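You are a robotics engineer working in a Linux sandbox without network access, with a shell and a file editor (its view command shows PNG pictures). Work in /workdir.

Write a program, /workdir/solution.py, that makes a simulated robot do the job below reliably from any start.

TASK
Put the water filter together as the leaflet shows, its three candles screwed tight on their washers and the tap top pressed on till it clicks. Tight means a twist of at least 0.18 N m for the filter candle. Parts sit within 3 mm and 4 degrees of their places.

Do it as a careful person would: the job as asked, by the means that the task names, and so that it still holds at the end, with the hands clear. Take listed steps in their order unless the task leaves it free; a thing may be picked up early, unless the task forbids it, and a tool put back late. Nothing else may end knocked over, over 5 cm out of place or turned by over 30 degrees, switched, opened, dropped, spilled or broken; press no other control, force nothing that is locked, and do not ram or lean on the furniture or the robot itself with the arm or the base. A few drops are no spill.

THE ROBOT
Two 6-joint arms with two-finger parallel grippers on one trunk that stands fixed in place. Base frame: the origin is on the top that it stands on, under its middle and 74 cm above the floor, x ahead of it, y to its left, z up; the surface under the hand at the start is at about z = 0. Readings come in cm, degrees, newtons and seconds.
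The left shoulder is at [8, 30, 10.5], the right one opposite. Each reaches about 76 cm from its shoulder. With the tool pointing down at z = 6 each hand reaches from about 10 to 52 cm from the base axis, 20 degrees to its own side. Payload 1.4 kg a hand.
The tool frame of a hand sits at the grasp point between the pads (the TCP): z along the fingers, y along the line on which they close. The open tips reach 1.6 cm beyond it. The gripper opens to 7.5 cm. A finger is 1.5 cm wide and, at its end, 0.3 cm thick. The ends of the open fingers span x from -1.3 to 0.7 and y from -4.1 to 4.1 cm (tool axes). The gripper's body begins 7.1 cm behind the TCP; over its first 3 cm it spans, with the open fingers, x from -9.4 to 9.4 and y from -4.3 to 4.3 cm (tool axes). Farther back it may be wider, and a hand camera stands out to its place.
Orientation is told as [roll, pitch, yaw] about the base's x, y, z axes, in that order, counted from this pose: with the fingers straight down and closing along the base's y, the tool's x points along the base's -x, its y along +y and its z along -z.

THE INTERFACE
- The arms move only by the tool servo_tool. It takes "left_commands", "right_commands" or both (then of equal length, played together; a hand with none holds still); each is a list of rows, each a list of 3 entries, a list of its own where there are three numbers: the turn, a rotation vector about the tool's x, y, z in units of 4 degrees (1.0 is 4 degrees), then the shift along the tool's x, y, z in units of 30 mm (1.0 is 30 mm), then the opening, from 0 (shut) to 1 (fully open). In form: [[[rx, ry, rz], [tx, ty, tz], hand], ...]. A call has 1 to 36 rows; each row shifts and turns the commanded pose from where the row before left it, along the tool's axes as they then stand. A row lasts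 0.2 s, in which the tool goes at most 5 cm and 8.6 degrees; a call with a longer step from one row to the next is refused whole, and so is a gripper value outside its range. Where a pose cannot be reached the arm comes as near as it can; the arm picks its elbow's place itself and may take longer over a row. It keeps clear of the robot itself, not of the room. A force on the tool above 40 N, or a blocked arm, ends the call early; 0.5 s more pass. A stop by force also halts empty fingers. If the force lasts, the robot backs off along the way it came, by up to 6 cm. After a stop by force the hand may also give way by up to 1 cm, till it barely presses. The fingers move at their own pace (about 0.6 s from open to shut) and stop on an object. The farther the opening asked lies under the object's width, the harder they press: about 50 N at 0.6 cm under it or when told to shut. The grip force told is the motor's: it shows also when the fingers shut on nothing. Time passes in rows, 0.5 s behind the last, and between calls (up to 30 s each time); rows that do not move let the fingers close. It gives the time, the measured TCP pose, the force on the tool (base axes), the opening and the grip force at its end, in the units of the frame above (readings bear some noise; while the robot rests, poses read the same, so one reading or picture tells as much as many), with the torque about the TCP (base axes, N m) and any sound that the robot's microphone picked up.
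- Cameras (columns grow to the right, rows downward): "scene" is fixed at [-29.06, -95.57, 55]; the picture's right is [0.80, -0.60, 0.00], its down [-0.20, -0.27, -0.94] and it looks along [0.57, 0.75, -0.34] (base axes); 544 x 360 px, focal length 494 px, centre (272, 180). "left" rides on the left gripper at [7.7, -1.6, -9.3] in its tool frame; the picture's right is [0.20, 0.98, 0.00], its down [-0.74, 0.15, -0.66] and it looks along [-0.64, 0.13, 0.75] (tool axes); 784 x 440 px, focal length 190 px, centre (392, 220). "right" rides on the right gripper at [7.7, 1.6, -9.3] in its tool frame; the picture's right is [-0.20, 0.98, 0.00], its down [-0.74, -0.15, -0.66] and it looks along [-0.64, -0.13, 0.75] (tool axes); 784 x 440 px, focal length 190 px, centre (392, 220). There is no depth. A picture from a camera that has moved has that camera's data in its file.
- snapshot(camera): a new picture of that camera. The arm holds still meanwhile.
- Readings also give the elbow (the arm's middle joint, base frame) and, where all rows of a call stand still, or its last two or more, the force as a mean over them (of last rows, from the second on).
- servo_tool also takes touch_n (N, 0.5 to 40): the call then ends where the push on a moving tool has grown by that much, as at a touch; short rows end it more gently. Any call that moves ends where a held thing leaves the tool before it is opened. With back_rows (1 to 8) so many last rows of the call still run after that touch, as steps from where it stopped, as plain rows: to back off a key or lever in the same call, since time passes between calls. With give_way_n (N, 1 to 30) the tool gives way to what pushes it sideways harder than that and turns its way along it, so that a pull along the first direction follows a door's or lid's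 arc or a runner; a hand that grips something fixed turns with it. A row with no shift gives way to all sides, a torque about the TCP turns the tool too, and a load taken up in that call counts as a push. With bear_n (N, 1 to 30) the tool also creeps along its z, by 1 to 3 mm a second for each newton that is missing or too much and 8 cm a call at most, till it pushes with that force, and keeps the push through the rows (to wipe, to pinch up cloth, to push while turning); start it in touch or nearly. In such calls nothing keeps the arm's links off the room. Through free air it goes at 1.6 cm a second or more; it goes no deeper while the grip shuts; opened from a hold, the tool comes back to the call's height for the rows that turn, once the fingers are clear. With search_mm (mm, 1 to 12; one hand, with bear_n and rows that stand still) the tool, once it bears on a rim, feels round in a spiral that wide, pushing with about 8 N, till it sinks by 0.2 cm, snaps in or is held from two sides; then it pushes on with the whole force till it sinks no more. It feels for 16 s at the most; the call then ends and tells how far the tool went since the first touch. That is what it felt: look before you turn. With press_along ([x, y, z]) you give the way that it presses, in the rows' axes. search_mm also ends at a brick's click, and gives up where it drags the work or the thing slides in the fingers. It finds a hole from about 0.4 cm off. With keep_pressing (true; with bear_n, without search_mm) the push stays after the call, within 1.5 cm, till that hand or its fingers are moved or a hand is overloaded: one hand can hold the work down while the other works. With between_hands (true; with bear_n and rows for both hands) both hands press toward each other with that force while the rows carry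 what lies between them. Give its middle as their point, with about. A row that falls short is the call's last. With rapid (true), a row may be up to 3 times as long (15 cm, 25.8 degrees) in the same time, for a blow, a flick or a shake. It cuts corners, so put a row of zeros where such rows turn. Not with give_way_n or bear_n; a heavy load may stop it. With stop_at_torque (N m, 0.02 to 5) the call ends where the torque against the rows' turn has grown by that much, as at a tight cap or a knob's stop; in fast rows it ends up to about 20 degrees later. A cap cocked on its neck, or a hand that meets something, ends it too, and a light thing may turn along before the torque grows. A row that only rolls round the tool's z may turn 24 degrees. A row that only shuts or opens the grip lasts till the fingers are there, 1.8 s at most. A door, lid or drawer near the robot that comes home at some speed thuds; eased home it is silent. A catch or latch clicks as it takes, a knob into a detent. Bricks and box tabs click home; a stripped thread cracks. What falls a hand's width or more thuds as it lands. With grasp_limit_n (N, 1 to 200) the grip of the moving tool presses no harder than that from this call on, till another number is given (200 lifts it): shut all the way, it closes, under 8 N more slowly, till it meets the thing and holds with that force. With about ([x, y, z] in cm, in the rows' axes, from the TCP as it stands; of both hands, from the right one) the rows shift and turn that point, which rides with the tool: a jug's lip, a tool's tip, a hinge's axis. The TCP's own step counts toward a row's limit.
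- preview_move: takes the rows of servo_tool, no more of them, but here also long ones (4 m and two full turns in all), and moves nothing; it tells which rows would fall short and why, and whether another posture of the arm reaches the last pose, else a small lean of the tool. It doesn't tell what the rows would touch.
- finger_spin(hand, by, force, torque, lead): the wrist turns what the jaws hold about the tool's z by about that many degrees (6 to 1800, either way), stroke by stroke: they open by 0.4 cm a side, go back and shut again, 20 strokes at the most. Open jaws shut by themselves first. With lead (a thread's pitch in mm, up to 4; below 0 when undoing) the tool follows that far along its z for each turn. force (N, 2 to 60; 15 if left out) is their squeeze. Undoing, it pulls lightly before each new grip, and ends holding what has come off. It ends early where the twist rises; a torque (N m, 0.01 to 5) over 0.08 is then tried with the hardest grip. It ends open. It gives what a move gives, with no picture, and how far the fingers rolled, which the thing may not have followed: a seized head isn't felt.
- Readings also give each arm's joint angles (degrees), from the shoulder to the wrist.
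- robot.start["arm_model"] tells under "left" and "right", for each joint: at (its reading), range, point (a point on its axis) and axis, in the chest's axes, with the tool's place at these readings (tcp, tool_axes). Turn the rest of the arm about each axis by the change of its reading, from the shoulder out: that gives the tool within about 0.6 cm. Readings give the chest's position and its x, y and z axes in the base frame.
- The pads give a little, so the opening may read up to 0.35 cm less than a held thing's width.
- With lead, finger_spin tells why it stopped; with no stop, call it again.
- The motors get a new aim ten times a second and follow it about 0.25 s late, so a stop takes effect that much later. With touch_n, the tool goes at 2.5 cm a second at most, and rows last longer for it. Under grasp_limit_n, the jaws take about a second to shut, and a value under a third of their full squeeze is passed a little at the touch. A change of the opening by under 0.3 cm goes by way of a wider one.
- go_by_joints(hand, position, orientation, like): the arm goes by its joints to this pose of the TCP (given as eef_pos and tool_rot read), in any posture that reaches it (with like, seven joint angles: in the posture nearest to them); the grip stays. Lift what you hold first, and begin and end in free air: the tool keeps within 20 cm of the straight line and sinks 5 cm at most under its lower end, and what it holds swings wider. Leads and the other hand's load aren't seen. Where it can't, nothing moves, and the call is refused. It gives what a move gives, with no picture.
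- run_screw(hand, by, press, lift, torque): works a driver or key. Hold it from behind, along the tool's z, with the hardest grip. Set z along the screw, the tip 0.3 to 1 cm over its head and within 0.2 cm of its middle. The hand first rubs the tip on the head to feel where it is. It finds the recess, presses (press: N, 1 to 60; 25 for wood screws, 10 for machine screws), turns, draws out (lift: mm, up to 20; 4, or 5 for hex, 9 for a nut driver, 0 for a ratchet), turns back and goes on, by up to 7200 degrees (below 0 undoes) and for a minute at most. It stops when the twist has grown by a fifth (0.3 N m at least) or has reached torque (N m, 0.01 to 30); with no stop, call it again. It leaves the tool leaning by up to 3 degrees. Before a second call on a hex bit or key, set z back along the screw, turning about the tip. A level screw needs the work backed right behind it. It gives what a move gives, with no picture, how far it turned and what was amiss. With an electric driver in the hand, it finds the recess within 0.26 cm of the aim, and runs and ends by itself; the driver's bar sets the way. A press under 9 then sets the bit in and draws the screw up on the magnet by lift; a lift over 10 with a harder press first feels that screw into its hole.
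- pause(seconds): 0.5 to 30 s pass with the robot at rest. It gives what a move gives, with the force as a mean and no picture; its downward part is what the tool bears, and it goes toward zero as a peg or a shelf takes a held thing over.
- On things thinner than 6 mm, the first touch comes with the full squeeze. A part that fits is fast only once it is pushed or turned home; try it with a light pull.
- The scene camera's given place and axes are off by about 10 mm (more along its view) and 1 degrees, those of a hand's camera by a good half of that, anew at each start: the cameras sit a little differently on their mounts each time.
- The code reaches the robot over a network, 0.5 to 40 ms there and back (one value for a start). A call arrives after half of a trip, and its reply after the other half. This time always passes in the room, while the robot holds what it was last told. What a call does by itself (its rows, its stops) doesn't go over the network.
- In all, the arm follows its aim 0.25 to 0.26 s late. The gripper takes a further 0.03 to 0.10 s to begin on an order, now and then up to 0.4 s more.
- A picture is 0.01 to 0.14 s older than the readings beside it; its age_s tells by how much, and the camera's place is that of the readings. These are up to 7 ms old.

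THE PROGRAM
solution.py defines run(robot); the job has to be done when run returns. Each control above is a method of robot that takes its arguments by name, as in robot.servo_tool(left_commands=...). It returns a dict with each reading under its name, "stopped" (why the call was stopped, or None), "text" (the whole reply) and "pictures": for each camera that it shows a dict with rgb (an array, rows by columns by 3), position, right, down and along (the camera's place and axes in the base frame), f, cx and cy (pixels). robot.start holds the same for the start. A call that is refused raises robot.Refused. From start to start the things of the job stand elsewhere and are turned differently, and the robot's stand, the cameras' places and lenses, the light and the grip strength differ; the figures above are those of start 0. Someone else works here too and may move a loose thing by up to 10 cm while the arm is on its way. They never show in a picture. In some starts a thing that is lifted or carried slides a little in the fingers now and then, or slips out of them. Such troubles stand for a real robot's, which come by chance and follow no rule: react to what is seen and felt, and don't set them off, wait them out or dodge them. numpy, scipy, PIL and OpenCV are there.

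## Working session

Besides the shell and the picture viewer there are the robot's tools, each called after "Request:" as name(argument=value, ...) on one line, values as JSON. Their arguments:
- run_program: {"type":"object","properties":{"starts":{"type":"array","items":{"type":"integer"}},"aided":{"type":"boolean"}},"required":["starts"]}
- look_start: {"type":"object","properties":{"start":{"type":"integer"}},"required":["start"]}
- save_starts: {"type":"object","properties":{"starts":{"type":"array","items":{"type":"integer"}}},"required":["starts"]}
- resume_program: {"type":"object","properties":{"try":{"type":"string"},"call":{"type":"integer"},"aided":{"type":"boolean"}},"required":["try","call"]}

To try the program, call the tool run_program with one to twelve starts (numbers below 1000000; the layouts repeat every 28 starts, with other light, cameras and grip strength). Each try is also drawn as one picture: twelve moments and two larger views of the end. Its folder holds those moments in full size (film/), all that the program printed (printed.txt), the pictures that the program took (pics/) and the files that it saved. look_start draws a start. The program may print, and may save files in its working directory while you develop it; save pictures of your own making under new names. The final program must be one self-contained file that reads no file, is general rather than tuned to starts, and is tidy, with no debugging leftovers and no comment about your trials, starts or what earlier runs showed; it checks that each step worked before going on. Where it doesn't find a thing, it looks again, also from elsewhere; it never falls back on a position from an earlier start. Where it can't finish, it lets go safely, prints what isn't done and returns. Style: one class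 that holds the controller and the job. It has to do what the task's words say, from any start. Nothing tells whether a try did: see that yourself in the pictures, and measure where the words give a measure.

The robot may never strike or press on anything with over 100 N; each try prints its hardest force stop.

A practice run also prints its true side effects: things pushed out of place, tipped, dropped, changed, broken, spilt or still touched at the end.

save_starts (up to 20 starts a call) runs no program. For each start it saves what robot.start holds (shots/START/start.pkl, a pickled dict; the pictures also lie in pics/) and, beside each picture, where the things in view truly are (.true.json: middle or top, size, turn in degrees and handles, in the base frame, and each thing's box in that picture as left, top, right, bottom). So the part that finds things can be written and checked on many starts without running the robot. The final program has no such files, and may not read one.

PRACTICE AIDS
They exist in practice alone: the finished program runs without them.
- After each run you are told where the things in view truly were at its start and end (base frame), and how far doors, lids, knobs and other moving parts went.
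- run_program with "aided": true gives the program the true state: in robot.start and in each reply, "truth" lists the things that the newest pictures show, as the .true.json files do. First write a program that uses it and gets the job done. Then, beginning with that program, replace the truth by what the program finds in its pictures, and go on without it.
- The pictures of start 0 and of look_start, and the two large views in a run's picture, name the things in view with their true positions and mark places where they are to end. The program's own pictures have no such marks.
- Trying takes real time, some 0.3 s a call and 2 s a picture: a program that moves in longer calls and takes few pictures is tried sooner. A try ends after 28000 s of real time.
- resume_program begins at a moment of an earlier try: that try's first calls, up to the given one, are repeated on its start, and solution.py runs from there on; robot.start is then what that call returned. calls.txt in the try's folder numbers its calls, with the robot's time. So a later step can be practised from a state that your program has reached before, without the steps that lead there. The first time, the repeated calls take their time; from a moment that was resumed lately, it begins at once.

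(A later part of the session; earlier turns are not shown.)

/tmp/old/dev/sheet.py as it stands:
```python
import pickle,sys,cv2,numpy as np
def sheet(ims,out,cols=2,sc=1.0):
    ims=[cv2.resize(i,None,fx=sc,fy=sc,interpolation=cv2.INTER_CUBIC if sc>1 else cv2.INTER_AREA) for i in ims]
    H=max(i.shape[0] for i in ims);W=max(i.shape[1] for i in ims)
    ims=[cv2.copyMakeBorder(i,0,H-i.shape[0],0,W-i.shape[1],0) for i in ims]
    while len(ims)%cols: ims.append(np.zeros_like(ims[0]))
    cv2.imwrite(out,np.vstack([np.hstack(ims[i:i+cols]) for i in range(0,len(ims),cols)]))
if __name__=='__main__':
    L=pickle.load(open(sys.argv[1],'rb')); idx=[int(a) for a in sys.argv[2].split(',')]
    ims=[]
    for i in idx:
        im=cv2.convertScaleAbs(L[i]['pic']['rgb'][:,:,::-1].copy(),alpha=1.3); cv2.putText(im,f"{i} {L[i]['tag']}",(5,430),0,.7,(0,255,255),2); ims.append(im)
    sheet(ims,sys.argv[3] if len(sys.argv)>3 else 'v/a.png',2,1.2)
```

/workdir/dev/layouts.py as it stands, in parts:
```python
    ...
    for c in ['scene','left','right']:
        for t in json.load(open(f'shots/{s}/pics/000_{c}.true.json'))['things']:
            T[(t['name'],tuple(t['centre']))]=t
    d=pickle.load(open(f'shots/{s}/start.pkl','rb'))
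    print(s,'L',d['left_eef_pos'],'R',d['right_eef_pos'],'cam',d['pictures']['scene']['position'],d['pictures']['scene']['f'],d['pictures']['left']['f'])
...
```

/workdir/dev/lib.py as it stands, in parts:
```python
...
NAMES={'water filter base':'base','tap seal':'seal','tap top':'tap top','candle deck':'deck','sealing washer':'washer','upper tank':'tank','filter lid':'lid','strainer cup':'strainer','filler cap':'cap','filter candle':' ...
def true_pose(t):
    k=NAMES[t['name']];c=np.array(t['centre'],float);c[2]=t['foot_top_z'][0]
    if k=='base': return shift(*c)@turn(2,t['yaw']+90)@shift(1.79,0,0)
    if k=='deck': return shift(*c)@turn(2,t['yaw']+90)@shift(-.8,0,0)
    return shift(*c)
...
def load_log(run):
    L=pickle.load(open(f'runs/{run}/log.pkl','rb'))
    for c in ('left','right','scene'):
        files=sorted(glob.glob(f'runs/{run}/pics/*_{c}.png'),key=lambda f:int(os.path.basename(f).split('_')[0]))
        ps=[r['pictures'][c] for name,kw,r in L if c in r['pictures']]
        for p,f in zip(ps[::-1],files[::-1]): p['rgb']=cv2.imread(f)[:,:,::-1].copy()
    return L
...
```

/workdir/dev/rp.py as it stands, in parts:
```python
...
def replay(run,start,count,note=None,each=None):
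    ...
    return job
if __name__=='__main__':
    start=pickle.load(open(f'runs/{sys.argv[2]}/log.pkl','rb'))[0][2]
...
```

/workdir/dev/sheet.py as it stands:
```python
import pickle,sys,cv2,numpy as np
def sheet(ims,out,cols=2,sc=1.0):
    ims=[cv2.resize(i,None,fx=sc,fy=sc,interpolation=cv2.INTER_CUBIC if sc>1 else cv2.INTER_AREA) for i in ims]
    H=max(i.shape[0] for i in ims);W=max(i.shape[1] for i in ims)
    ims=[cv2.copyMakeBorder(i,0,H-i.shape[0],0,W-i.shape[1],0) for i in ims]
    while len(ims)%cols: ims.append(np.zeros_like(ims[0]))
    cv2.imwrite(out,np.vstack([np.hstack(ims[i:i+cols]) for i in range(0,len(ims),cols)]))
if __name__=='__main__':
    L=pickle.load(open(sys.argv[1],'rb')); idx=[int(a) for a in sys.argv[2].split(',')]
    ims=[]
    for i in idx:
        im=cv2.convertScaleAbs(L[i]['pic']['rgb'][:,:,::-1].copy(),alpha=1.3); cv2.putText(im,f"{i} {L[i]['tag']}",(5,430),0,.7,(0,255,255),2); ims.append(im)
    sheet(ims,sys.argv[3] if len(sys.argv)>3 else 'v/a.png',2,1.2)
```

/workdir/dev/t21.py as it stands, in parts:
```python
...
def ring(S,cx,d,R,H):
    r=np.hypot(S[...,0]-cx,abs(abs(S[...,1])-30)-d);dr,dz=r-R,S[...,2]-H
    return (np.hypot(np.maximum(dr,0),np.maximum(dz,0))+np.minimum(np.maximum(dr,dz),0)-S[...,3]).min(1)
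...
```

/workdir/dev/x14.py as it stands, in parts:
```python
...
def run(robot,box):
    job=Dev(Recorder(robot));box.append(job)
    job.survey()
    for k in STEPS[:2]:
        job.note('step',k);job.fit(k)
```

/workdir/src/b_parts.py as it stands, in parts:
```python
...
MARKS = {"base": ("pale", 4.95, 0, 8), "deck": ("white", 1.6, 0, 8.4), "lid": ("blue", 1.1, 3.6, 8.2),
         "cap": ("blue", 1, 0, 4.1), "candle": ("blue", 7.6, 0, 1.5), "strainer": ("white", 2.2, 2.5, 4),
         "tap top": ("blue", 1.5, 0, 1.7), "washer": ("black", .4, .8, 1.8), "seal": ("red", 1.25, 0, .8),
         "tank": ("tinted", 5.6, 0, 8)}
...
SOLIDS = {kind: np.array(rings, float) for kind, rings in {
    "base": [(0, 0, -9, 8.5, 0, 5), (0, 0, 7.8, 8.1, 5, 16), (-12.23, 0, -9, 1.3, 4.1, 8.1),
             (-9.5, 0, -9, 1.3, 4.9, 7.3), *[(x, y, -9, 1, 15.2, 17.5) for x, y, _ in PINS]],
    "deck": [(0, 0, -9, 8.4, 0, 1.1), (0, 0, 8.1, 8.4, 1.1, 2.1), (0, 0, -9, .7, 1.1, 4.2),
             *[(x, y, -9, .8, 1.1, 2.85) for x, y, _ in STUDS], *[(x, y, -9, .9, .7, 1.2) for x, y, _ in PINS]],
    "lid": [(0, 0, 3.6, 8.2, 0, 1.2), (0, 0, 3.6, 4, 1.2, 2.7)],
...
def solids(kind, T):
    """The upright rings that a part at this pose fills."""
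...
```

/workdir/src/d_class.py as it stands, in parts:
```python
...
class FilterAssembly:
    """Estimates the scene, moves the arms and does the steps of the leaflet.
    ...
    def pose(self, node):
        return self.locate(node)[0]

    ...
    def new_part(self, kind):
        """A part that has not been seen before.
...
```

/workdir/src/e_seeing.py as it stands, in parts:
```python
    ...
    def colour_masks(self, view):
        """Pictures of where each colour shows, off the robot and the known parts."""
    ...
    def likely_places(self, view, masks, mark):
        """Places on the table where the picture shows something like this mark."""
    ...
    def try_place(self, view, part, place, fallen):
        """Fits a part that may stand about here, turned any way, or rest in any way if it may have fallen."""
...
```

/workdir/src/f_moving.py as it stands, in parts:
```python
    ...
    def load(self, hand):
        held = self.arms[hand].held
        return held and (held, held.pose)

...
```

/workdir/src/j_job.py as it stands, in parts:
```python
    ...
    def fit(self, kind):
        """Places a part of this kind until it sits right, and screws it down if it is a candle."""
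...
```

```bash
cd /workdir; cat > dev/cand.py <<'EOF'
"""all detection candidates in the surveys of runs, true and false"""
from rp import *
import rp
from multiprocessing import Pool
def layout_truth():
    if os.path.exists('/tmp/lt.pkl'): return pickle.load(open('/tmp/lt.pkl','rb'))
    T={}
    for f in sorted(glob.glob('runs/0[2-9][0-9]*/log.pkl')):
        L=pickle.load(open(f,'rb'));s=int(f.split('start')[1].split('/')[0])
        if L[0][2]['time_s']>0: continue
        for n,k,r in L[:19]:
            for x in r.get('truth',[]):
                if x['name'] in NAMES: T.setdefault(s%28,{})[NAMES[x['name']],round(x['centre'][0]),round(x['centre'][1])]=true_pose(x)[:2,3]
    pickle.dump(T,open('/tmp/lt.pkl','wb'));return T
TRUTH=layout_truth()
def start_of(run):
    s=int(run.split('start')[1])
    return s,pickle.load(open(f'shots/{s}/start.pkl','rb')) if os.path.exists(f'shots/{s}') else pickle.load(open(f'runs/{run}/log.pkl','rb'))[0][2]
def one(run):
    s,start=start_of(run);truth=TRUTH[s%28];out=[];detect=FilterAssembly.detect
    def probe(job,view):
        parts=job.parts
        for kind,mark in MARKS.items():
            job.parts=[p for p in parts if p.kind!=kind];masks=job.colour_masks(view)
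            for place in job.likely_places(view,masks,mark):
                if any(norm(place-ring[:2])<ring[3]+SOLIDS[kind][0,3]-.5 for p in job.parts if not p.parent for ring in solids(p.kind,p.pose)[:2]): continue
                cov=job.covariance.copy();part=job.new_part(kind);fit=job.try_place(view,part,place,False);job.covariance=cov
                if fit and fit.good and min(fit.share,fit.colours)>.6 and fit.count>9+.7*MARKS[kind][3]**2:
                    d=min([norm(fit.pose[:2,3]-v) for k,v in truth.items() if k[0]==kind],default=99)
                    out.append((run,len(job.sightings),view.hand,kind,d,fit.count,fit.share,fit.colours,fit.surprise,fit.misfit,*fit.pose[:2,3]))
        job.parts=parts
    class J(FilterAssembly):
        def note(s,w,*a):
            if w=='look' and not s.probed: probe(s,a[1])
            if w=='look': s.probed=False
        probed=False
        def detect(s,view): probe(s,view);s.probed=True;detect(s,view)
    rp.FilterAssembly=J;replay(run,start,10)
    return out
def runs(): return sorted({f.split('/')[1] for f in glob.glob('runs/*/pics/003_left.png')})
if __name__=='__main__':
    R=[x for o in Pool(2).imap(one,runs()) for x in o];pickle.dump(R,open('/tmp/cand.pkl','wb'));print(len(R),len({r[0] for r in R}))
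EOF
time python3 dev/cand.py; cat > dev/_q.py <<'EOF'
from lib import *
R=pickle.load(open('/tmp/cand.pkl','rb'))
for k in MARKS:
    A=np.array([r[4:10] for r in R if r[3]==k]);t=A[:,0]<5
    print(k,'true',t.sum(),'share pct',np.percentile(A[t,2],[1,5,10,25,50]).round(2),'col',np.percentile(A[t,3],[1,5,25]).round(2),'sur',np.percentile(A[t,4],[50,90,99,100]).round(1),'misfit',np.percentile(A[t,5],[50,90,99]).round(2),'false',(~t).sum())
for r in R:
    if r[4]>=5 and min(r[6],r[7])>.64: print(r[:4],np.round(r[4:],2))
EOF
python3 dev/_q.py
```

```text
2141 50
base true 199 share pct [0.69 0.75 0.77 0.82 0.85] col [0.83 0.87 0.92] sur [0.8 3.2 5.9 7.9] misfit [0.55 0.7  0.95] false 0
deck true 126 share pct [0.78 0.82 0.84 0.87 0.91] col [0.98 0.99 1.  ] sur [ 0.4  2.5  5.  10.2] misfit [0.39 0.55 0.72] false 0
lid true 161 share pct [0.73 0.76 0.77 0.81 0.85] col [0.85 0.9  0.95] sur [ 1.1  4.3 18.8 22.5] misfit [0.43 0.57 0.74] false 0
cap true 176 share pct [0.81 0.91 0.96 1.   1.  ] col [0.65 0.89 0.92] sur [ 0.7  1.8  9.8 12.9] misfit [0.14 0.26 0.73] false 5
candle true 351 share pct [0.67 0.77 0.8  0.87 0.91] col [0.69 0.86 0.9 ] sur [ 0.3  1.2 10.  21.3] misfit [0.43 0.74 1.06] false 5
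strainer true 190 share pct [0.71 0.76 0.81 0.87 0.92] col [0.92 0.95 0.97] sur [ 0.3  1.3  4.6 24.4] misfit [0.3  0.59 0.81] false 0
tap top true 173 share pct [0.9  0.96 1.   1.   1.  ] col [0.78 0.8  0.86] sur [0.2 0.5 3.8 4.8] misfit [0.12 0.23 0.46] false 124
washer true 394 share pct [0.67 0.76 0.85 0.94 1.  ] col [0.63 0.69 0.79] sur [0.1 0.3 4.2 9. ] misfit [0.15 0.57 0.9 ] false 4
seal true 108 share pct [0.83 0.9  0.94 1.   1.  ] col [0.81 0.84 0.91] sur [0.1 0.4 1.1 1.6] misfit [0.11 0.23 0.53] false 1
tank true 123 share pct [0.65 0.73 0.77 0.81 0.84] col [0.84 0.95 0.98] sur [ 0.9  4.6 12.7 21.6] misfit [0.65 0.78 1.1 ] false 1
('046_start100', 0, 'left', 'tap top') [42.19 39.    0.71  0.89  5.1   1.09 14.87 56.78]
('046_start100', 0, 'left', 'tap top') [26.97 24.    0.67  0.93  6.89  1.   25.35 44.88]
('046_start100', 4, 'left', 'tap top') [11.6  12.    0.7   0.97  0.22  1.04 34.25  8.13]
('046_start101', 0, 'left', 'tap top') [22.94 20.    0.65  0.92  6.14  1.   62.95 -0.93]
('046_start103', 5, 'right', 'tap top') [38.72 14.    0.8   0.65  0.4   0.84 70.84  4.74]
('046_start104', 4, 'left', 'tap top') [38.64 16.    0.81  0.88  0.18  0.52 18.43 -9.07]
('046_start104', 4, 'left', 'washer') [ 18.64  16.     0.67   0.9    0.03   1.21   8.03 -21.38]
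('046_start105', 4, 'left', 'tap top') [19.25 20.    0.67  0.96  3.13  0.9  22.18 16.13]
('046_start105', 6, 'left', 'tap top') [51.83 20.    0.72  0.93  0.74  0.85 15.18 49.51]
('046_start105', 6, 'left', 'tap top') [51.79 20.    0.72  0.93  0.83  0.86 15.19 49.47]
('046_start107', 0, 'left', 'tap top') [47.97 46.    1.    0.95 17.87  0.21 32.19 30.37]
('046_start107', 0, 'left', 'tap top') [46.79 18.    0.81  0.99  3.45  0.73 56.36  0.97]
('046_start107', 0, 'left', 'tap top') [46.79 18.    0.81  0.99  3.39  0.73 56.35  0.98]
('046_start107', 6, 'left', 'tap top') [64.03 20.    0.69  0.93  0.31  0.99 14.33 50.98]
('046_start107', 6, 'left', 'tap top') [64.04 20.    0.69  0.93  0.31  0.99 14.33 50.98]
('046_start107', 9, 'right', 'tap top') [ 61.1   14.     0.75   0.81   0.37   0.97  72.75 -10.41]
('046_start108', 4, 'left', 'tap top') [42.38 17.    0.65  0.96 10.84  0.88 14.08  7.38]
('046_start109', 7, 'right', 'candle') [ 9.58 56.    0.96  0.93  0.17  0.33 14.34 11.65]
('046_start109', 9, 'right', 'candle') [ 9.47 49.    0.95  0.94  0.17  0.35 14.35 11.76]
('046_start110', 0, 'left', 'tap top') [44.28 44.    0.84  0.86 18.72  0.47 37.84 29.66]
('046_start110', 0, 'left', 'tap top') [41.96 20.    0.78  0.98 10.12  0.72 54.7  -2.27]
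('046_start110', 0, 'left', 'tap top') [41.97 20.    0.78  0.97  9.9   0.71 54.71 -2.28]
('046_start110', 0, 'left', 'tap top') [41.97 20.    0.78  0.97  9.75  0.71 54.7  -2.27]
('046_start110', 4, 'left', 'tap top') [11.7  20.    0.65  0.94  2.5   0.79  6.2   2.52]
('046_start111', 3, 'right', 'seal') [  6.55  16.     0.94   0.92   1.56   0.23  61.03 -29.93]
('046_start111', 5, 'right', 'tap top') [18.14 13.    0.8   0.91  0.36  0.73 28.18 12.73]
('047_start665', 4, 'left', 'tap top') [19.05 20.    0.67  0.97  5.04  0.97 21.67 16.06]
('047_start665', 4, 'left', 'tap top') [19.07 20.    0.67  0.97  4.78  0.91 21.73 16.07]
('047_start665', 6, 'left', 'tap top') [51.44 22.    0.67  0.93  1.14  0.95 14.83 49.11]
('047_start665', 6, 'left', 'tap top') [51.45 22.    0.67  0.93  1.11  0.95 14.83 49.12]
('048_start112', 4, 'left', 'tap top') [ 16.78  18.     0.78   0.82   0.01   0.49  13.22 -19.22]
('048_start113', 0, 'left', 'tap top') [28.75 31.    0.76  0.86 11.33  0.89  8.71 59.46]
('048_start113', 5, 'right', 'tap top') [18.62 14.    0.7   0.98  5.59  0.94 20.24 13.63]
('048_start116', 0, 'left', 'tap top') [24.37 37.    0.78  0.89 21.86  0.65 14.13 47.67]
('048_start116', 2, 'left', 'tap top') [35.1  12.    1.    0.73  1.97  0.26 44.81 41.  ]
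('048_start116', 4, 'left', 'tap top') [32.56 12.    0.7   0.97  0.38  1.05 34.7  -2.23]
('048_start116', 7, 'right', 'tap top') [65.09 20.    0.7   0.78  1.44  0.86 75.21 -0.17]
('048_start117', 4, 'left', 'tap top') [12.05 18.    0.72  0.88  0.96  0.6  17.87 -9.24]
('048_start118', 4, 'left', 'tap top') [23.84 25.    0.68  0.96  7.42  0.78 19.61  7.27]
('048_start118', 6, 'left', 'tap top') [34.64 20.    0.67  0.97  5.72  0.87 23.83 17.61]
('048_start118', 6, 'left', 'tap top') [44.13 15.    0.87  0.91  0.09  0.52 40.86 21.13]
('048_start118', 6, 'left', 'tap top') [44.13 15.    0.87  0.91  0.08  0.52 40.87 21.13]
('048_start118', 8, 'left', 'candle') [ 7.5  53.    0.89  0.98  1.27  0.56 23.77 12.09]
('048_start118', 9, 'right', 'candle') [ 7.16 65.    0.73  0.86 10.78  0.84 24.15 13.13]
('048_start119', 4, 'left', 'tap top') [47.11 19.    0.65  0.92  4.37  0.73  9.58 -1.79]
('048_start119', 4, 'left', 'tap top') [35.49 22.    0.77  0.95  3.2   0.76 20.    4.42]
('048_start120', 4, 'left', 'tap top') [14.38 20.    0.65  0.96  2.11  0.64 22.78 -4.08]
('048_start122', 0, 'left', 'tap top') [31.93 26.    0.72  0.92  5.01  0.81 49.26 12.35]
('048_start122', 6, 'left', 'tap top') [27.98 20.    0.67  0.93  1.74  1.   24.79  7.22]
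('048_start122', 6, 'left', 'tap top') [28.   20.    0.67  0.93  1.79  1.   24.79  7.24]
('048_start123', 0, 'left', 'tap top') [31.78 27.    0.67  0.84  4.54  0.89 40.69 16.43]
('049_start123', 0, 'left', 'tap top') [31.78 27.    0.67  0.84  4.54  0.89 40.69 16.43]
('049_start123', 4, 'left', 'tap top') [ 6.29 22.    0.68  0.91  5.58  0.94 21.79 -1.11]
('050_start666', 5, 'right', 'cap') [ 19.44  22.     0.65   0.97   0.39   1.22  59.19 -27.53]
('050_start667', 0, 'left', 'tap top') [47.96 46.    1.    0.95 15.38  0.09 32.2  30.36]
('050_start667', 0, 'left', 'tap top') [45.75 12.    0.67  0.81  0.1   1.12 53.95  4.53]
('050_start667', 2, 'left', 'tap top') [66.72 12.    1.    0.69  0.96  0.19 67.96 22.88]
('050_start667', 6, 'left', 'tap top') [63.03 22.    0.72  0.9   0.66  0.89 14.45 49.97]
('050_start667', 6, 'left', 'tap top') [62.93 22.    0.68  0.89  1.93  0.98 15.16 49.83]
('050_start668', 4, 'left', 'tap top') [42.71 19.    0.89  0.94 21.43  0.53 13.73  7.58]
('051_start666', 8, 'left', 'tap top') [58.57 18.    0.78  0.85  0.07  0.6  63.45 10.51]
('051_start667', 0, 'left', 'tap top') [47.96 46.    1.    0.95 15.38  0.09 32.2  30.36]
('051_start667', 0, 'left', 'tap top') [45.75 12.    0.67  0.81  0.1   1.12 53.95  4.53]
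('051_start667', 2, 'left', 'tap top') [66.69 12.    1.    0.69  1.07  0.2  67.96 22.81]
('051_start667', 6, 'left', 'tap top') [63.16 22.    0.72  0.89  0.48  0.91 14.52 50.1 ]
('051_start667', 6, 'left', 'tap top') [63.19 22.    0.72  0.89  0.42  0.9  14.51 50.12]
('051_start667', 9, 'right', 'tap top') [61.09 14.    0.67  0.7   0.58  0.95 72.7  -9.53]
('051_start670', 5, 'right', 'tap top') [52.4  20.    0.69  0.9   0.82  0.85 65.29 -3.75]
('052_start672', 4, 'left', 'tap top') [11.31 20.    0.67  0.92  2.47  0.79 23.89  6.65]
('052_start672', 4, 'left', 'tap top') [ 15.21  12.     1.     0.76   1.78   0.28  13.77 -17.74]
('052_start673', 0, 'left', 'tap top') [28.69 32.    0.8   0.88 12.26  0.75  8.78 59.43]
('052_start673', 1, 'right', 'tap top') [38.51 12.    0.67  0.97  0.14  1.2  46.95  7.56]
('052_start673', 8, 'left', 'tap top') [26.63 18.    0.65  0.93  0.67  1.01  2.69 54.33]
('053_start124', 5, 'right', 'tap top') [53.52 18.    0.69  0.96  0.29  0.95 19.97 30.39]
('053_start125', 0, 'left', 'tap top') [42.63 20.    0.73  0.97  3.27  1.03 58.24 -2.85]
('053_start125', 0, 'left', 'tap top') [42.9  20.    0.67  0.97  2.5   1.03 58.47 -3.14]
('053_start125', 0, 'left', 'tap top') [42.59 20.    0.73  0.97  2.87  1.02 58.21 -2.8 ]
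('053_start125', 6, 'left', 'tap top') [33.91 21.    0.76  0.92  1.47  0.82 34.45 31.35]
('053_start126', 1, 'right', 'tap top') [ 17.85  14.     0.69   0.95   0.03   0.9   52.28 -24.64]
('053_start126', 4, 'left', 'tap top') [40.75 26.    0.65  0.98 13.58  1.08 10.64 14.71]
('053_start127', 4, 'left', 'tap top') [12.34 22.    0.68  0.95  6.    0.72 18.55  6.54]
('053_start127', 5, 'right', 'tap top') [ 16.11  12.     0.7    0.97   0.34   1.    30.27 -18.63]
('053_start128', 3, 'right', 'tap top') [30.5  18.    0.67  0.92 24.57  0.7  52.82 -5.05]
('053_start128', 4, 'left', 'tap top') [19.93 13.    0.67  0.97  9.62  1.05 29.94  0.43]
('053_start129', 0, 'left', 'tap top') [22.61 20.    0.65  0.92  6.52  1.01 62.68 -0.63]
('053_start129', 6, 'left', 'tap top') [49.26 23.    0.67  0.88  8.63  0.83 15.37 46.17]
('053_start131', 0, 'left', 'tap top') [13.86 40.    0.75  0.93 29.11  0.61 27.25 23.58]
('053_start132', 4, 'left', 'tap top') [37.8  20.    0.7   0.89  0.63  0.6  18.69 -8.14]
('053_start133', 4, 'left', 'tap top') [18.54 18.    0.75  0.96  3.11  0.94 21.22 15.66]
('053_start133', 4, 'left', 'tap top') [18.54 18.    0.75  0.96  3.08  0.93 21.22 15.66]
('053_start133', 9, 'right', 'candle') [ 6.33 67.    0.8   0.87  0.27  0.74  7.42 11.64]
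('053_start134', 7, 'right', 'tap top') [67.07 18.    0.72  0.86  0.01  0.79 62.21 28.85]
('053_start135', 0, 'left', 'tap top') [47.86 49.    0.99  0.97 20.18  0.17 32.09 30.3 ]
('053_start135', 0, 'left', 'tap top') [45.08 20.    0.74  0.96 19.56  0.89 55.   -0.45]
('053_start135', 0, 'left', 'tap top') [45.08 20.    0.74  0.96 19.31  0.89 55.   -0.45]
('053_start135', 6, 'left', 'tap top') [61.66 20.    0.65  0.94  4.76  0.94 13.39 48.63]
('054_start128', 3, 'right', 'tap top') [30.48 18.    0.72  0.91 24.91  0.67 52.72 -5.1 ]
('054_start128', 4, 'left', 'tap top') [20.02 13.    0.76  0.97  8.13  1.02 29.94  0.33]
('054_start128', 4, 'left', 'tap top') [12.01 12.    0.7   0.97  2.14  1.07 33.99  7.73]
('054_start128', 4, 'left', 'tap top') [20.06 12.    0.7   0.97  0.11  1.08 29.84  0.32]
('054_start128', 9, 'right', 'tap top') [30.9  26.    0.65  0.92  6.7   0.73 54.23 -4.48]
('054_start128', 9, 'right', 'tap top') [30.9  26.    0.65  0.92  6.74  0.74 54.23 -4.48]
real	6m30.315s
user	12m2.744s
sys	0m6.421s
```

```bash
cd /workdir; for r in 022_start11 039_start623 042_start638 037_start604; do echo "== $r"; sed '/STEP seal/q' runs/$r/notes.txt | grep -E "look|MISHAP" | sed -E 's/ n[0-9]+ sh([0-9.]+) col[0-9.]+ sur[0-9]+( m[0-9:.]+)?/ \1/g; s/ BAD/!/g' | cut -c1-150 | tr '\n' '|' | cut -c1-1700; echo; done
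```

```text
== 022_start11
0 look left |0 look right tank 0.00!|2 look left |4 look right tank 0.55!|6 look left |8 look right |10 look left washer 1.00!|12 look right tank 0.37!|14 look left |16 look right |18 look left |20 look left deck 0.84 ok|22 look right |24 look left |26 look right |28 look right |30 look left |32 look left |34 look left strainer 0.00!|36 look left |38 look left |40 look left |42 look left |44 look right tank 0.22!|46 look right tank 0.24!|48 look right |50 look right |52 look right |

== 039_start623
0 look left |0 look right |2 look left strainer 0.90!|4 look right tap top 0.64!; tank 0.49!|6 look left tap top 0.72!; seal 0.86!|8 look right |10 look left washer 0.48!|12 look right |14 look left base 0.59!|16 look right |18 look right tap top 0.80!; tank 0.39!|20 look left seal 0.77!|22 look left tap top 0.69!; lid 0.17!; cap 0.74!; washer 0.59!|24 look right washer 0.00!; candle 0.51!|26 look right |28 look right |30 look left |32 look right |34 look right tap top 0.20!|36 look right candle 0.55!|38 look right |40 look left |42 look left tap top 0.38!; seal 0.86!|44 look left tap top 0.71!|46 look left seal 0.57!|48 look left seal 0.86!|50 look left |52 look left |

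== 042_start638
0 look left |0 look right |2 look left |4 look right base 0.60!|6 look left |8 look right |10 look left |12 look right |14 look left |16 look right tank 0.55!; candle 0.19!|18 look left |20 look left |22 look left tank 0.02!|24 look right |26 look right |29 look left tank 0.02!|31 look left tank 0.00!; candle 0.45!|33 look left candle 0.17!|35 look left |37 look left |39 look left |41 look left |43 look right candle 0.00!|45 look right tank 0.00!|47 look right |49 look right tank 0.12!|51 look right tank 0.06!; candle 0.32!|53 look right tank 0.23!; candle 0.22!|

== 037_start604
0 look left candle 0.87 ok|0 look right |2 look left |4 look right |7 look left |9 look right |11 look left |13 look right deck 0.50!|15 look left |17 look right tank 0.51!|19 look left |22 look left tank 0.50!|24 look right tank 0.14!|26 look right |28 look right |30 look left |32 look left tank 0.14!|35 look left |
```

```bash
cd /workdir && ls src dev && wc -l src/* && cat src/e_seeing*
```

```text
dev:
_e.py
_q.py
aims.py
armov.py
armpics.py
ba.py
body.pkl
calls.py
cand.py
cast.py
col.py
det.py
det2.py
det3.py
det4.py
dump.py
ed.py
endoff.py
err.py
err2.py
errs.py
finger.py
fit0.py
harness.py
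held.py
k.py
kin.py
layouts.py
layouts2.py
lib.py
lk.py
mc.py
mc2.py
mkq.py
mnt.py
mnt2.py
mounts.pkl
msgs.py
n.sh
ov.py
plans.py
rect.py
refind.py
rp.py
rq.py
s.sh
seatz.py
shapes0.py
sheet.py
slips.py
spin.py
study.pkl
sv.py
t1.py
t10.py
t11.py
t12.py
t13.py
t14.py
t15.py
t16.py
t17.py
t18.py
t19.py
t2.py
t20.py
t21.py
t22.py
t23.py
t24.py
t25.py
t26.py
t27.py
t28.py
t29.py
t3.py
t4.py
t40.py
t41.py
t42.py
t43.py
t44.py
t5.py
t50.py
t51.py
t52.py
t53.py
t54.py
t55.py
t56.py
t6.py
t60.py
t61.py
t7.py
t8.py
t9.py
tankc.py
tight.py
tr.py
truejob.py
tw.py
vis0.py
x1.py
x10.py
x11.py
x12.py
x13.py
x14.py
x2.py
x3.py
x4.py
x5.py
x6.py
x7.py
x8.py
x9.py
x_lib.py
zoom.py

src:
a_geometry.py
b_parts.py
c_vision.py
d_class.py
e_seeing.py
f_moving.py
g_planning.py
h_handling.py
i_screwing.py
j_job.py
   215 src/a_geometry.py
   187 src/b_parts.py
   291 src/c_vision.py
   148 src/d_class.py
   330 src/e_seeing.py
   374 src/f_moving.py
   189 src/g_planning.py
   203 src/h_handling.py
    91 src/i_screwing.py
   151 src/j_job.py
  2179 total

    # ------------------------------------------------------------ seeing

    def make_view(self, hand, picture):
        """Prepares a picture, with its exposure evened out, and its colour cast as far as the table top tells it."""
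        view = Record(hand=hand, rgb=picture["rgb"].astype("f4"), focal=picture["f"], table=self.table,
                      centre=np.array([picture["cx"], picture["cy"]]) - 0.5)
        self.mask_robot(view)
        arm, pixels = self.arms[hand], grid(*[np.arange(9.0, n, 22) for n in view.free.shape[::-1]])
        camera, pixels = self.pose(arm.camera), pixels[unhidden(view, pixels)]
        expected, depth, _, _ = render(view, camera, self.scene(), pixels)
        seen, near = sample(view.rgb, pixels[None])[0] + 1, (expected != COLOURS[WALL]).any(1)
        gains = expected.sum(1) / seen.sum(1)
        points = camera[:3, 3] + depth[:, None] * rays_through(view, camera, pixels)
        mid_table = (expected == COLOURS[WOOD]).all(1) & (abs(points[:, :2] - [30, 0]) < [20, 40]).all(1)
        casts = (expected / seen / gains[:, None])[mid_table]
        arm.casts = np.vstack([arm.casts, casts[abs(casts - 1).max(1) < 0.35]])[:5000]
        # What stands on the table and is not known yet has colder colours than the wood.
        warmth = arm.casts[:, 2] - arm.casts[:, 0]
        view.rgb *= np.median(arm.casts[abs(warmth - np.percentile(warmth, 72, method="nearest")) < 0.12], 0)
        view.rgb *= np.clip(np.nanmedian(gains[near] if near.sum() > 60 else gains), 0.7, 2.5)
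        view.tone = cv2.GaussianBlur(tone(view.rgb).astype("f4"), (0, 0), 0.6)
        return view

    def mask_robot(self, view):
        """Marks the pixels that this hand leaves free, and how far off an arm may show in them."""
        mount, mask = self.arms[view.hand].camera.pose, np.zeros(view.rgb.shape[:2], "u1")
        body = grid([-8, 1], [-4.5, 4.5], [-6.2, -12])
        roots = [np.vstack([piece, piece[4:] * [1, 1, 0] - [0, 0, 7]])
                 for piece in finger_pieces(self.reply[view.hand + "_finger_gap"])[1::2]]
        for piece in [body, *roots, *finger_pieces(self.reply[view.hand + "_finger_gap"])]:
            corners = project(view, apply(inv(mount), piece))
            cv2.fillConvexPoly(mask, cv2.convexHull(corners.round().astype("i4")), 1)
        view.free = cv2.erode(1 - mask, np.ones((7, 7), "u1"), borderValue=0).astype("f4")
        self.arms[view.hand].sight = Record(focal=view.focal, centre=view.centre, free=view.free)
        spheres = np.vstack([POLE_SPHERES] + [self.arm_spheres(hand, arm.q, hand != view.hand)
                                              for hand, arm in self.arms.items()])
        rays = rays_through(view, np.eye(4), grid(*map(np.arange, np.array(mask.shape[::-1]) // 4)) * 4 + 1.5)
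        centres = apply(inv(self.pose(self.arms[view.hand].camera)), spheres[:, :3])
        outside = (centres ** 2).sum(1) - (spheres[:, 3] + 1) ** 2
        along, outside = rays @ centres[outside > 0].T, outside[outside > 0]
        depth = np.where(along > np.sqrt(outside), along - np.sqrt(abs(along ** 2 - outside)), FAR).min(1)
        view.arms = depth.reshape(mask.shape[1] // 4, -1).T.repeat(4, 0).repeat(4, 1).astype("f4")

    def scene(self, *without):
        return [(part.kind, self.pose(part)) for part in self.parts if part not in without]

    def find_mount(self, view):
        """Finds where the camera sits on the hand, from the outline of the fingers; at first, from many guesses."""
        camera, gap = self.arms[view.hand].camera, self.reply[view.hand + "_finger_gap"]
        M, J = self.relative(view.hand, camera)

        def fit_from(guess):
            start = M @ shift(*guess)
            return fit_edges(view, start, lambda D: finger_edges(view, inv(start @ D), gap), J @ self.covariance @ J.T)
        guesses = grid(*[[0] if camera.found else [-1, 0, 1]] * 3)
        fit, guess = min(zip(map(fit_from, guesses), guesses), key=lambda tried: tried[0].misfit if tried[0] else 9)
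        self.note("mount", view.hand, fit, guess)
        if fit and fit.share > 0.72:
            soften, camera.found = inv(np.eye(6) + fit.matrix @ spread(0.02, 0.2)), True
            self.learn(J, soften @ fit.matrix, soften @ (fit.vector + fit.matrix[:, :3] @ guess))
            self.mask_robot(view)

    def fit_part(self, view, part, doubt=0, riders=()):
        """Fits a part, with any that ride on it, where the estimate expects it, give or take the doubt.

        Gives None if too little of it is in view.
        """
        camera = self.arms[view.hand].camera
        (M, J), C, others = self.relative(part, camera), self.pose(camera), self.scene(part, *riders)
        group = [(member.kind, inv(self.pose(part)) @ self.pose(member)) for member in (part, *riders)]
        centre, radius = bounding_ball(part.kind)
        way = apply(inv(M), np.zeros(3)) - centre
        if apply(M, centre)[2] < 0.2 * norm(way) - radius or norm(way) > 50 + 6 * radius:
            return None
        blur = (0.012 + 0.0008 * norm(way)) * (1.5 if part.kind == "tank" else 1)
        noise = spread(blur, blur / radius / DEG)
        noise[:3, :3] += np.outer(way, way) * (blur / SOLIDS[part.kind][0, 3]) ** 2
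        noise = adjoint(shift(*centre)) @ noise @ adjoint(shift(*centre)).T
        prior = J @ self.covariance @ J.T + noise + doubt
        fit = fit_edges(view, M, lambda D: group_edges(view, C, group, C @ M @ D, others), prior)
        if fit:
            soften = inv(np.eye(6) + fit.matrix @ noise)
            fit.J, fit.matrix, fit.vector = J, soften @ fit.matrix, soften @ fit.vector
            fit.pose, fit.surprise = C @ M @ as_pose(fit.motion), fit.motion @ solve(prior, fit.motion)
            fit.colours, veiled = self.colour_share(view, C, part.kind, fit.pose, others)
            fit.askew = part.kind in PERIODS and fit.marks >= 10 and fit.marks_share < 0.45
            fit.good = fit.share > 0.6 and fit.colours > 0.6 and fit.surprise < 30 and not fit.askew
            fit.absent = fit.share < (0.3 if part.parent or part.kind == "base" else 0.45) or fit.colours < 0.45
            fit.absent &= bool(part.parent) or veiled < 0.5
        return fit

    def colour_share(self, view, camera, kind, T, others):
        """The share of a part's pixels that have the hue that they should, and of those behind another's clear wall."""
        centre, radius = bounding_ball(kind)
        around = grid(*[np.linspace(-radius, radius, 20)] * 2, [0])
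        pixels = project(view, apply(inv(camera) @ T, centre) + around)
        pixels = pixels[unhidden(view, pixels)]
        if len(pixels):
            colour, _, owner, layers = render(view, camera, [(kind, T)] + others, pixels)
            own = (owner == 0) & np.isfinite(colour[:, 0])
            if own.any():
                off = sample(view.tone, pixels[None, own])[0] - tone(colour[own])
                off[:, 0] *= np.where(off[:, 0] < 0, 0.5, 0.7)
                right = norm(off, axis=1) < 0.3 + 0.3 * abs(tone(colour[own])[:, 1])
                return right.mean(), (layers[own] > 0).mean() * (CLEAR not in SHAPES[kind][:, 10])
        return 1.0, 0.0

    def mishap(self, part):
        """How far a part may have slid in the fingers, been nudged on the table or missed its seat."""
        if isinstance(part.parent, str):
            pinch, by_wall = adjoint(inv(part.pose) @ PINCH), HOLDS[part.kind].radius > 0
            slide = 0.12 if by_wall else 0.5
            return pinch @ spread([slide, 0.05, slide], [1.5, 6, 1.5]) @ pinch.T + by_wall * spread([0, 0, 0.5], 0)
        return spread(0.6, [10, 10, 5]) if part.parent else on_level(part.kind, part.pose, 0.7, 5)

    def follow_part(self, view, part):
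        """Brings a part up to date, allowing for a mishap if that explains the picture better."""
        fit = self.fit_part(view, part)
        near = norm(self.pose(part)[:3, 3] - self.pose(view.hand)[:3, 3]) < 16 + SOLIDS[part.kind][0, 3]
        held = isinstance(part.parent, str)
        if fit and near and not part.seat and (not fit.good or fit.surprise > 12 or held and fit.share < 0.8):
            other = self.fit_part(view, part, self.mishap(part))
            enough = other and (held or other.count > 7 * SOLIDS[part.kind][0, 3])
            if enough and other.good and explains_better(other, fit, held):
                self.note("mishap", part, fit, other)
                self.loosen(part, self.mishap(part))
                fit, part.upset = other, max(part.upset, not part.parent)
        if fit and fit.good:
            self.learn(fit.J, fit.matrix, fit.vector)
        return fit

    def follow_stack(self, view, base):
        """Looks for all that has been put together, as one, round where it was."""
        for shifts, degrees in ((1, 5), (2, 8), (4, 12)):
            doubt = on_level("base", base.pose, shifts, degrees)
            fit = self.fit_part(view, base, doubt, [part for part in self.parts if part.seat])
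            self.note("try", view, base, shifts, fit)
            if fit and fit.good and fit.count > 100 and fit.share > 0.68:
                self.loosen(base, doubt)
                self.learn(fit.J, fit.matrix, fit.vector)
                base.missed = 0
                return

    def whole(self, part):
        """What has been put together counts as the base."""
        return self.all_of("base")[0] if part.seat else part

    def look(self, hand, picture=None):
        """Takes a picture and brings the parts in it up to date; view.fits tells how each fitted."""
        view = self.make_view(hand, picture or self.robot.snapshot(camera=hand)["pictures"][hand])
        if not self.arms[hand].held and (len(self.sightings) < 12 or not self.arms[hand].camera.found):
            self.find_mount(view)
        order = sorted(self.parts, key=lambda p: -SOLIDS[p.kind][0, 3] + 5 * (p.kind == "tank"))
        view.fits = {part.at: self.follow_part(view, part) for part in order}
        for part in self.parts:
            fits = [view.fits[p.at] for p in self.parts if self.whole(p) is part and view.fits[p.at]]
            total, good = sum(fit.count for fit in fits), sum(fit.count for fit in fits if fit.good)
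            wrong = sum(fit.count for fit in fits if fit.absent or fit.askew)
            if good > (0.5 if part.missed else 0.2) * total:
                part.missed = 0
            elif wrong > max(0.7 * total, 3 * SOLIDS[part.kind][0, 3]):
                part.missed += 1
        for base in self.lost("base") if any(part.seat for part in self.parts) else []:
            self.follow_stack(view, base)
        if len(self.parts) < sum(COUNTS.values()) or any(part.missed and not part.parent for part in self.parts):
            self.detect(view)
        self.note("look", hand, view)
        return view

    def colour_masks(self, view):
        """Pictures of where each colour shows, off the robot and the known parts."""
        bright, blue, red = np.moveaxis(view.tone, -1, 0)
        wood = (blue < -0.2) & (blue > -0.75) & (red > 0.045) & (red < 0.25)
        level, warmth = (np.median(bright[wood]), np.percentile(red[wood], 70)) if wood.any() else (2.0, 0.14)
        masks = {"wood": wood, "surely wood": wood & (red > 0.62 * warmth),
                 "red": (red > 0.35) & (blue + 1.9 * red > -0.15), "blue": blue > 0.5,
                 "black": (bright < level - 0.13) & (abs(blue - 0.05) < 0.25),
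                 "white": (bright > level + 0.06) & (abs(blue) < 0.2) & (red < 0.045),
                 "cream": (bright > level - 0.02) & (blue > -0.36) & (blue < 0.05) & (red < 0.55 * warmth),
                 "pale": (bright > level + 0.1) & (blue > -0.2) & (blue < 0.55),
                 "tinted": (blue > -0.1) & (blue < 0.5) & (abs(bright - level) < 0.18)}
        known, to_camera = np.zeros(wood.shape, "u1"), inv(self.pose(self.arms[view.hand].camera))
        circle = turn(2, np.arange(0, 360, 20))[:, :3, 0]
        for part in self.parts:
            for x, y, _, radius, *heights in SOLIDS[part.kind] if not self.whole(part).missed else []:
                seen = apply(to_camera @ self.pose(part), np.vstack([circle * radius + [x, y, z] for z in heights]))
                if seen[:, 2].min() > 0.5:
                    cv2.fillConvexPoly(known, cv2.convexHull(project(view, seen).round().astype("i4")), 1)
        masks["open"] = (view.free > 0) & (view.arms == FAR) & (known == 0)
        return {name: (mask & masks["open"]).astype("f4") for name, mask in masks.items()}

    def from_above(self, view, camera, image, cells, height):
        seen = apply(inv(camera), np.dstack([cells, np.full(cells.shape[:2], height)]))
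        return sample(image, project(view, seen), cv2.BORDER_CONSTANT)

    def likely_places(self, view, masks, mark):
        """Places on the table where the picture shows something like this mark."""
        colour, height, inner, outer = mark
        step, camera = np.clip(outer / 4, 0.3, 1), self.pose(self.arms[view.hand].camera)
        xs, ys = np.arange(-3, 74, step), np.arange(-55, 85, step)
        cells = grid(xs, ys).reshape(len(xs), len(ys), 2)
        radii = np.hypot(*np.meshgrid(*[np.arange(-7 - outer // step, 8 + outer // step) * step] * 2))
        ring, around = (radii >= inner) & (radii <= outer), (radii > 1.3 * outer) & (radii < 1.3 * outer + 3 * step)
        kernel = ring / ring.sum() - 0.8 * around / around.sum()
        score = cv2.filter2D(self.from_above(view, camera, masks[colour], cells, height), -1, kernel)
        score[norm(cells - camera[:2, 3], axis=-1) > min(2.5 * (camera[2, 3] - height), 35 + 4 * outer)] = 0
        if outer < 3:
            # The drawings on the leaflet look like small parts.
            score *= sample(view.table, cells[..., ::-1] - TABLE[0, 0, ::-1]) > 0
        for _ in range(5 if outer < 3 else 3):
            best = np.unravel_index(score.argmax(), score.shape)
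            if score[best] < 0.3:
                return
            yield cells[best]
            score[norm(cells - cells[best], axis=-1) < max(1.2 * outer, 3)] = 0

    def try_rest(self, view, part, centre, rest, shifts, degrees=6):
        """Fits a part that rests like this on the table, where its middle shows in line with the centre."""
        way = centre - self.pose(self.arms[view.hand].camera)[:3, 3]
        place = centre + way * (middle(part.kind, rest)[2] - centre[2]) * way[2] / (way[2] ** 2 + 9)
        T = shift(*(place - middle(part.kind, rest))[:2], 0) @ rest
        self.put(part, None, T, on_level(part.kind, T, shifts, degrees * lies(T) + 2 * (degrees > 0)))
        return self.fit_part(view, part)

    def try_place(self, view, part, place, fallen):
        """Fits a part that may stand about here, turned any way, or rest in any way if it may have fallen."""
        slack = 0.3 + 0.15 * MARKS[part.kind][3] * (2 if part.kind == "tank" else 1) + 0.2 * fallen
        centre = np.r_[place, FALLEN_MARKS[part.kind][1] if fallen else bounding_ball(part.kind)[0][2]]
        fits = [(self.try_rest(view, part, centre, rest, slack, 6 * fallen), rest)
                for rest in (rests(part.kind) if fallen else [np.eye(4)])]
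        fit, rest = max(fits, key=lambda tried: tried[0].colours - tried[0].misfit + 0.1 * np.log(tried[0].count)
                        + 0.05 * stands(tried[1]) if tried[0] else -9)
        if not fit or fit.share < 0.4:
            return None
        if part.kind in PERIODS:
            camera = self.pose(self.arms[view.hand].camera)
            rest = turn(2, heading(fit.pose[:2, 0]) + best_turn(view, camera, part.kind, fit.pose, self.scene(part)))
        fit = self.try_rest(view, part, middle(part.kind, fit.pose), rest, 0.5)
        if not fit or part.kind in PERIODS and (fit.marks < 14 or fit.marks_share < 0.62):
            return None
        return fit

    def adopt(self, part, fit):
        """Takes the pose of a part on the table from this fit alone."""
        part.sureness = 0
        self.loosen(part, on_level(part.kind, part.pose, 20, 20 * lies(part.pose)))
        self.learn(fit.J, fit.matrix, fit.vector)

    def lost(self, kind):
        return [part for part in self.all_of(kind) if part.missed and not part.parent]

    def detect(self, view):
        """Searches a picture for the parts that are not known, or not where they were."""
        masks = self.colour_masks(view)
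        for kind, mark in [*MARKS.items(), *FALLEN_MARKS.items()]:
            fallen = mark is not MARKS[kind]
            for place in self.likely_places(view, masks, mark) if not fallen or self.round else []:
                lost = self.lost(kind)
                if len(self.all_of(kind)) == COUNTS[kind] and not lost:
                    break
                if any(norm(place - ring[:2]) < ring[3] + SOLIDS[kind][0, 3] - 0.5
                       for p in self.parts if not p.parent and p not in lost for ring in solids(p.kind, p.pose)[:2]):
                    continue
                near = min(lost, key=lambda p: norm(p.pose[:2, 3] - place), default=None)
                if near and norm(near.pose[:2, 3] - place) > self.stray:
                    near = None
                if not near and len(self.all_of(kind)) == COUNTS[kind]:
                    continue
                part = near or self.new_part(kind)
                before = dict(vars(part)), self.covariance.copy()
                fit = self.try_place(view, part, place, fallen)
                self.note("try", view, part, place, fit)
                if fit and fit.good and min(fit.share, fit.colours) > 0.7 and fit.count > 9 + 0.7 * MARKS[kind][3] ** 2:
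                    self.parts += [] if near else [part]
                    if near and self.round and norm((fit.pose - before[0]["pose"])[:3, 2:]) > 0.6:
                        part.upset = max(part.upset, 1)
                    self.adopt(part, fit)
                    view.fits[part.at] = fit
                    masks = self.colour_masks(view)
                else:
                    vars(part).update(before[0])
                    self.covariance = before[1]

    def note(self, *what):
        pass

    def scan(self, hand, picture=None):
        """Looks, and keeps what the picture tells of the room."""
        view, arm = self.look(hand, picture), self.arms[hand]
        masks, camera = self.colour_masks(view), self.pose(arm.camera)
        self.sightings.append(Record(hand=hand, q=arm.q, round=self.round, focal=view.focal, centre=view.centre,
                                     wood=masks["wood"], surely=masks["surely wood"], open=masks["open"]))
        shown = self.from_above(view, camera, masks["open"], TABLE, 0) > 0.9
        shown = shown * sharpness(norm(TABLE - camera[:2, 3], axis=-1), camera[2, 3])
        self.coverage = np.maximum(self.coverage, shown)
        self.map_room()
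        return view

    def map_room(self):
        """Finds the side wall, and the heights of whatever else hides the table top."""
        levels = [0, 3, 6, 10, 15, 20]
        bare, shown, votes = np.zeros((len(levels), *TABLE.shape[:2]), bool), 0, 0
        for view in self.sightings:
            camera = self.true_frames(view.hand, view.q)[6] @ self.arms[view.hand].camera.pose
            near = norm(TABLE - camera[:2, 3], axis=-1) < 3 * camera[2, 3]
            shown = shown + (near & (self.from_above(view, camera, view.open, TABLE, 0) > 0.9))
            votes = votes + near * self.from_above(view, camera, view.surely - 0.5 * view.open, TABLE, 0)
            for i, level in enumerate(levels):
                bare[i] |= near & (self.from_above(view, camera, view.wood, TABLE, level) > 0.9)
        for part in self.parts:
            for x, y, _, radius, *_ in solids(part.kind, part.pose)[:3] if part.parent is None else []:
                self.footprints |= norm(TABLE - (x, y), axis=-1) < radius + 2.5
        bare[0] = opened(bare[0], 2)
        if not self.round:
            least = int(max([40] + [part.pose[1, 3] + SOLIDS[part.kind][0, 3] for part in self.parts]))
            self.wall = least + votes[15:75, TABLE[0, :, 1] >= least].sum(0).cumsum().argmax()
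        unknown = ~bare[0] & ~self.footprints & (TABLE[..., 0] > 15) & (TABLE[..., 1] < self.wall - 2)
        hidden = opened(unknown & (shown > 0), 5)
        # What cannot be seen over, like the leaflet, is taken to lean back from its foot.
        slope = np.zeros(hidden.shape)
        for i in range(1, len(slope)):
            slope[i] = (slope[i - 1] + 1.55) * hidden[i]
        if self.round:
            slope = np.minimum(slope, self.clutter)
            self.table = ((slope == 0) & (TABLE < (76, self.wall)).all(-1)).astype("f4")
        else:
            slope = np.maximum(slope, 18 * opened(unknown, 9))
        self.clutter = np.minimum(slope, np.where(bare.any(0), np.take(levels, bare.argmax(0)), 30))
        self.room = None
```

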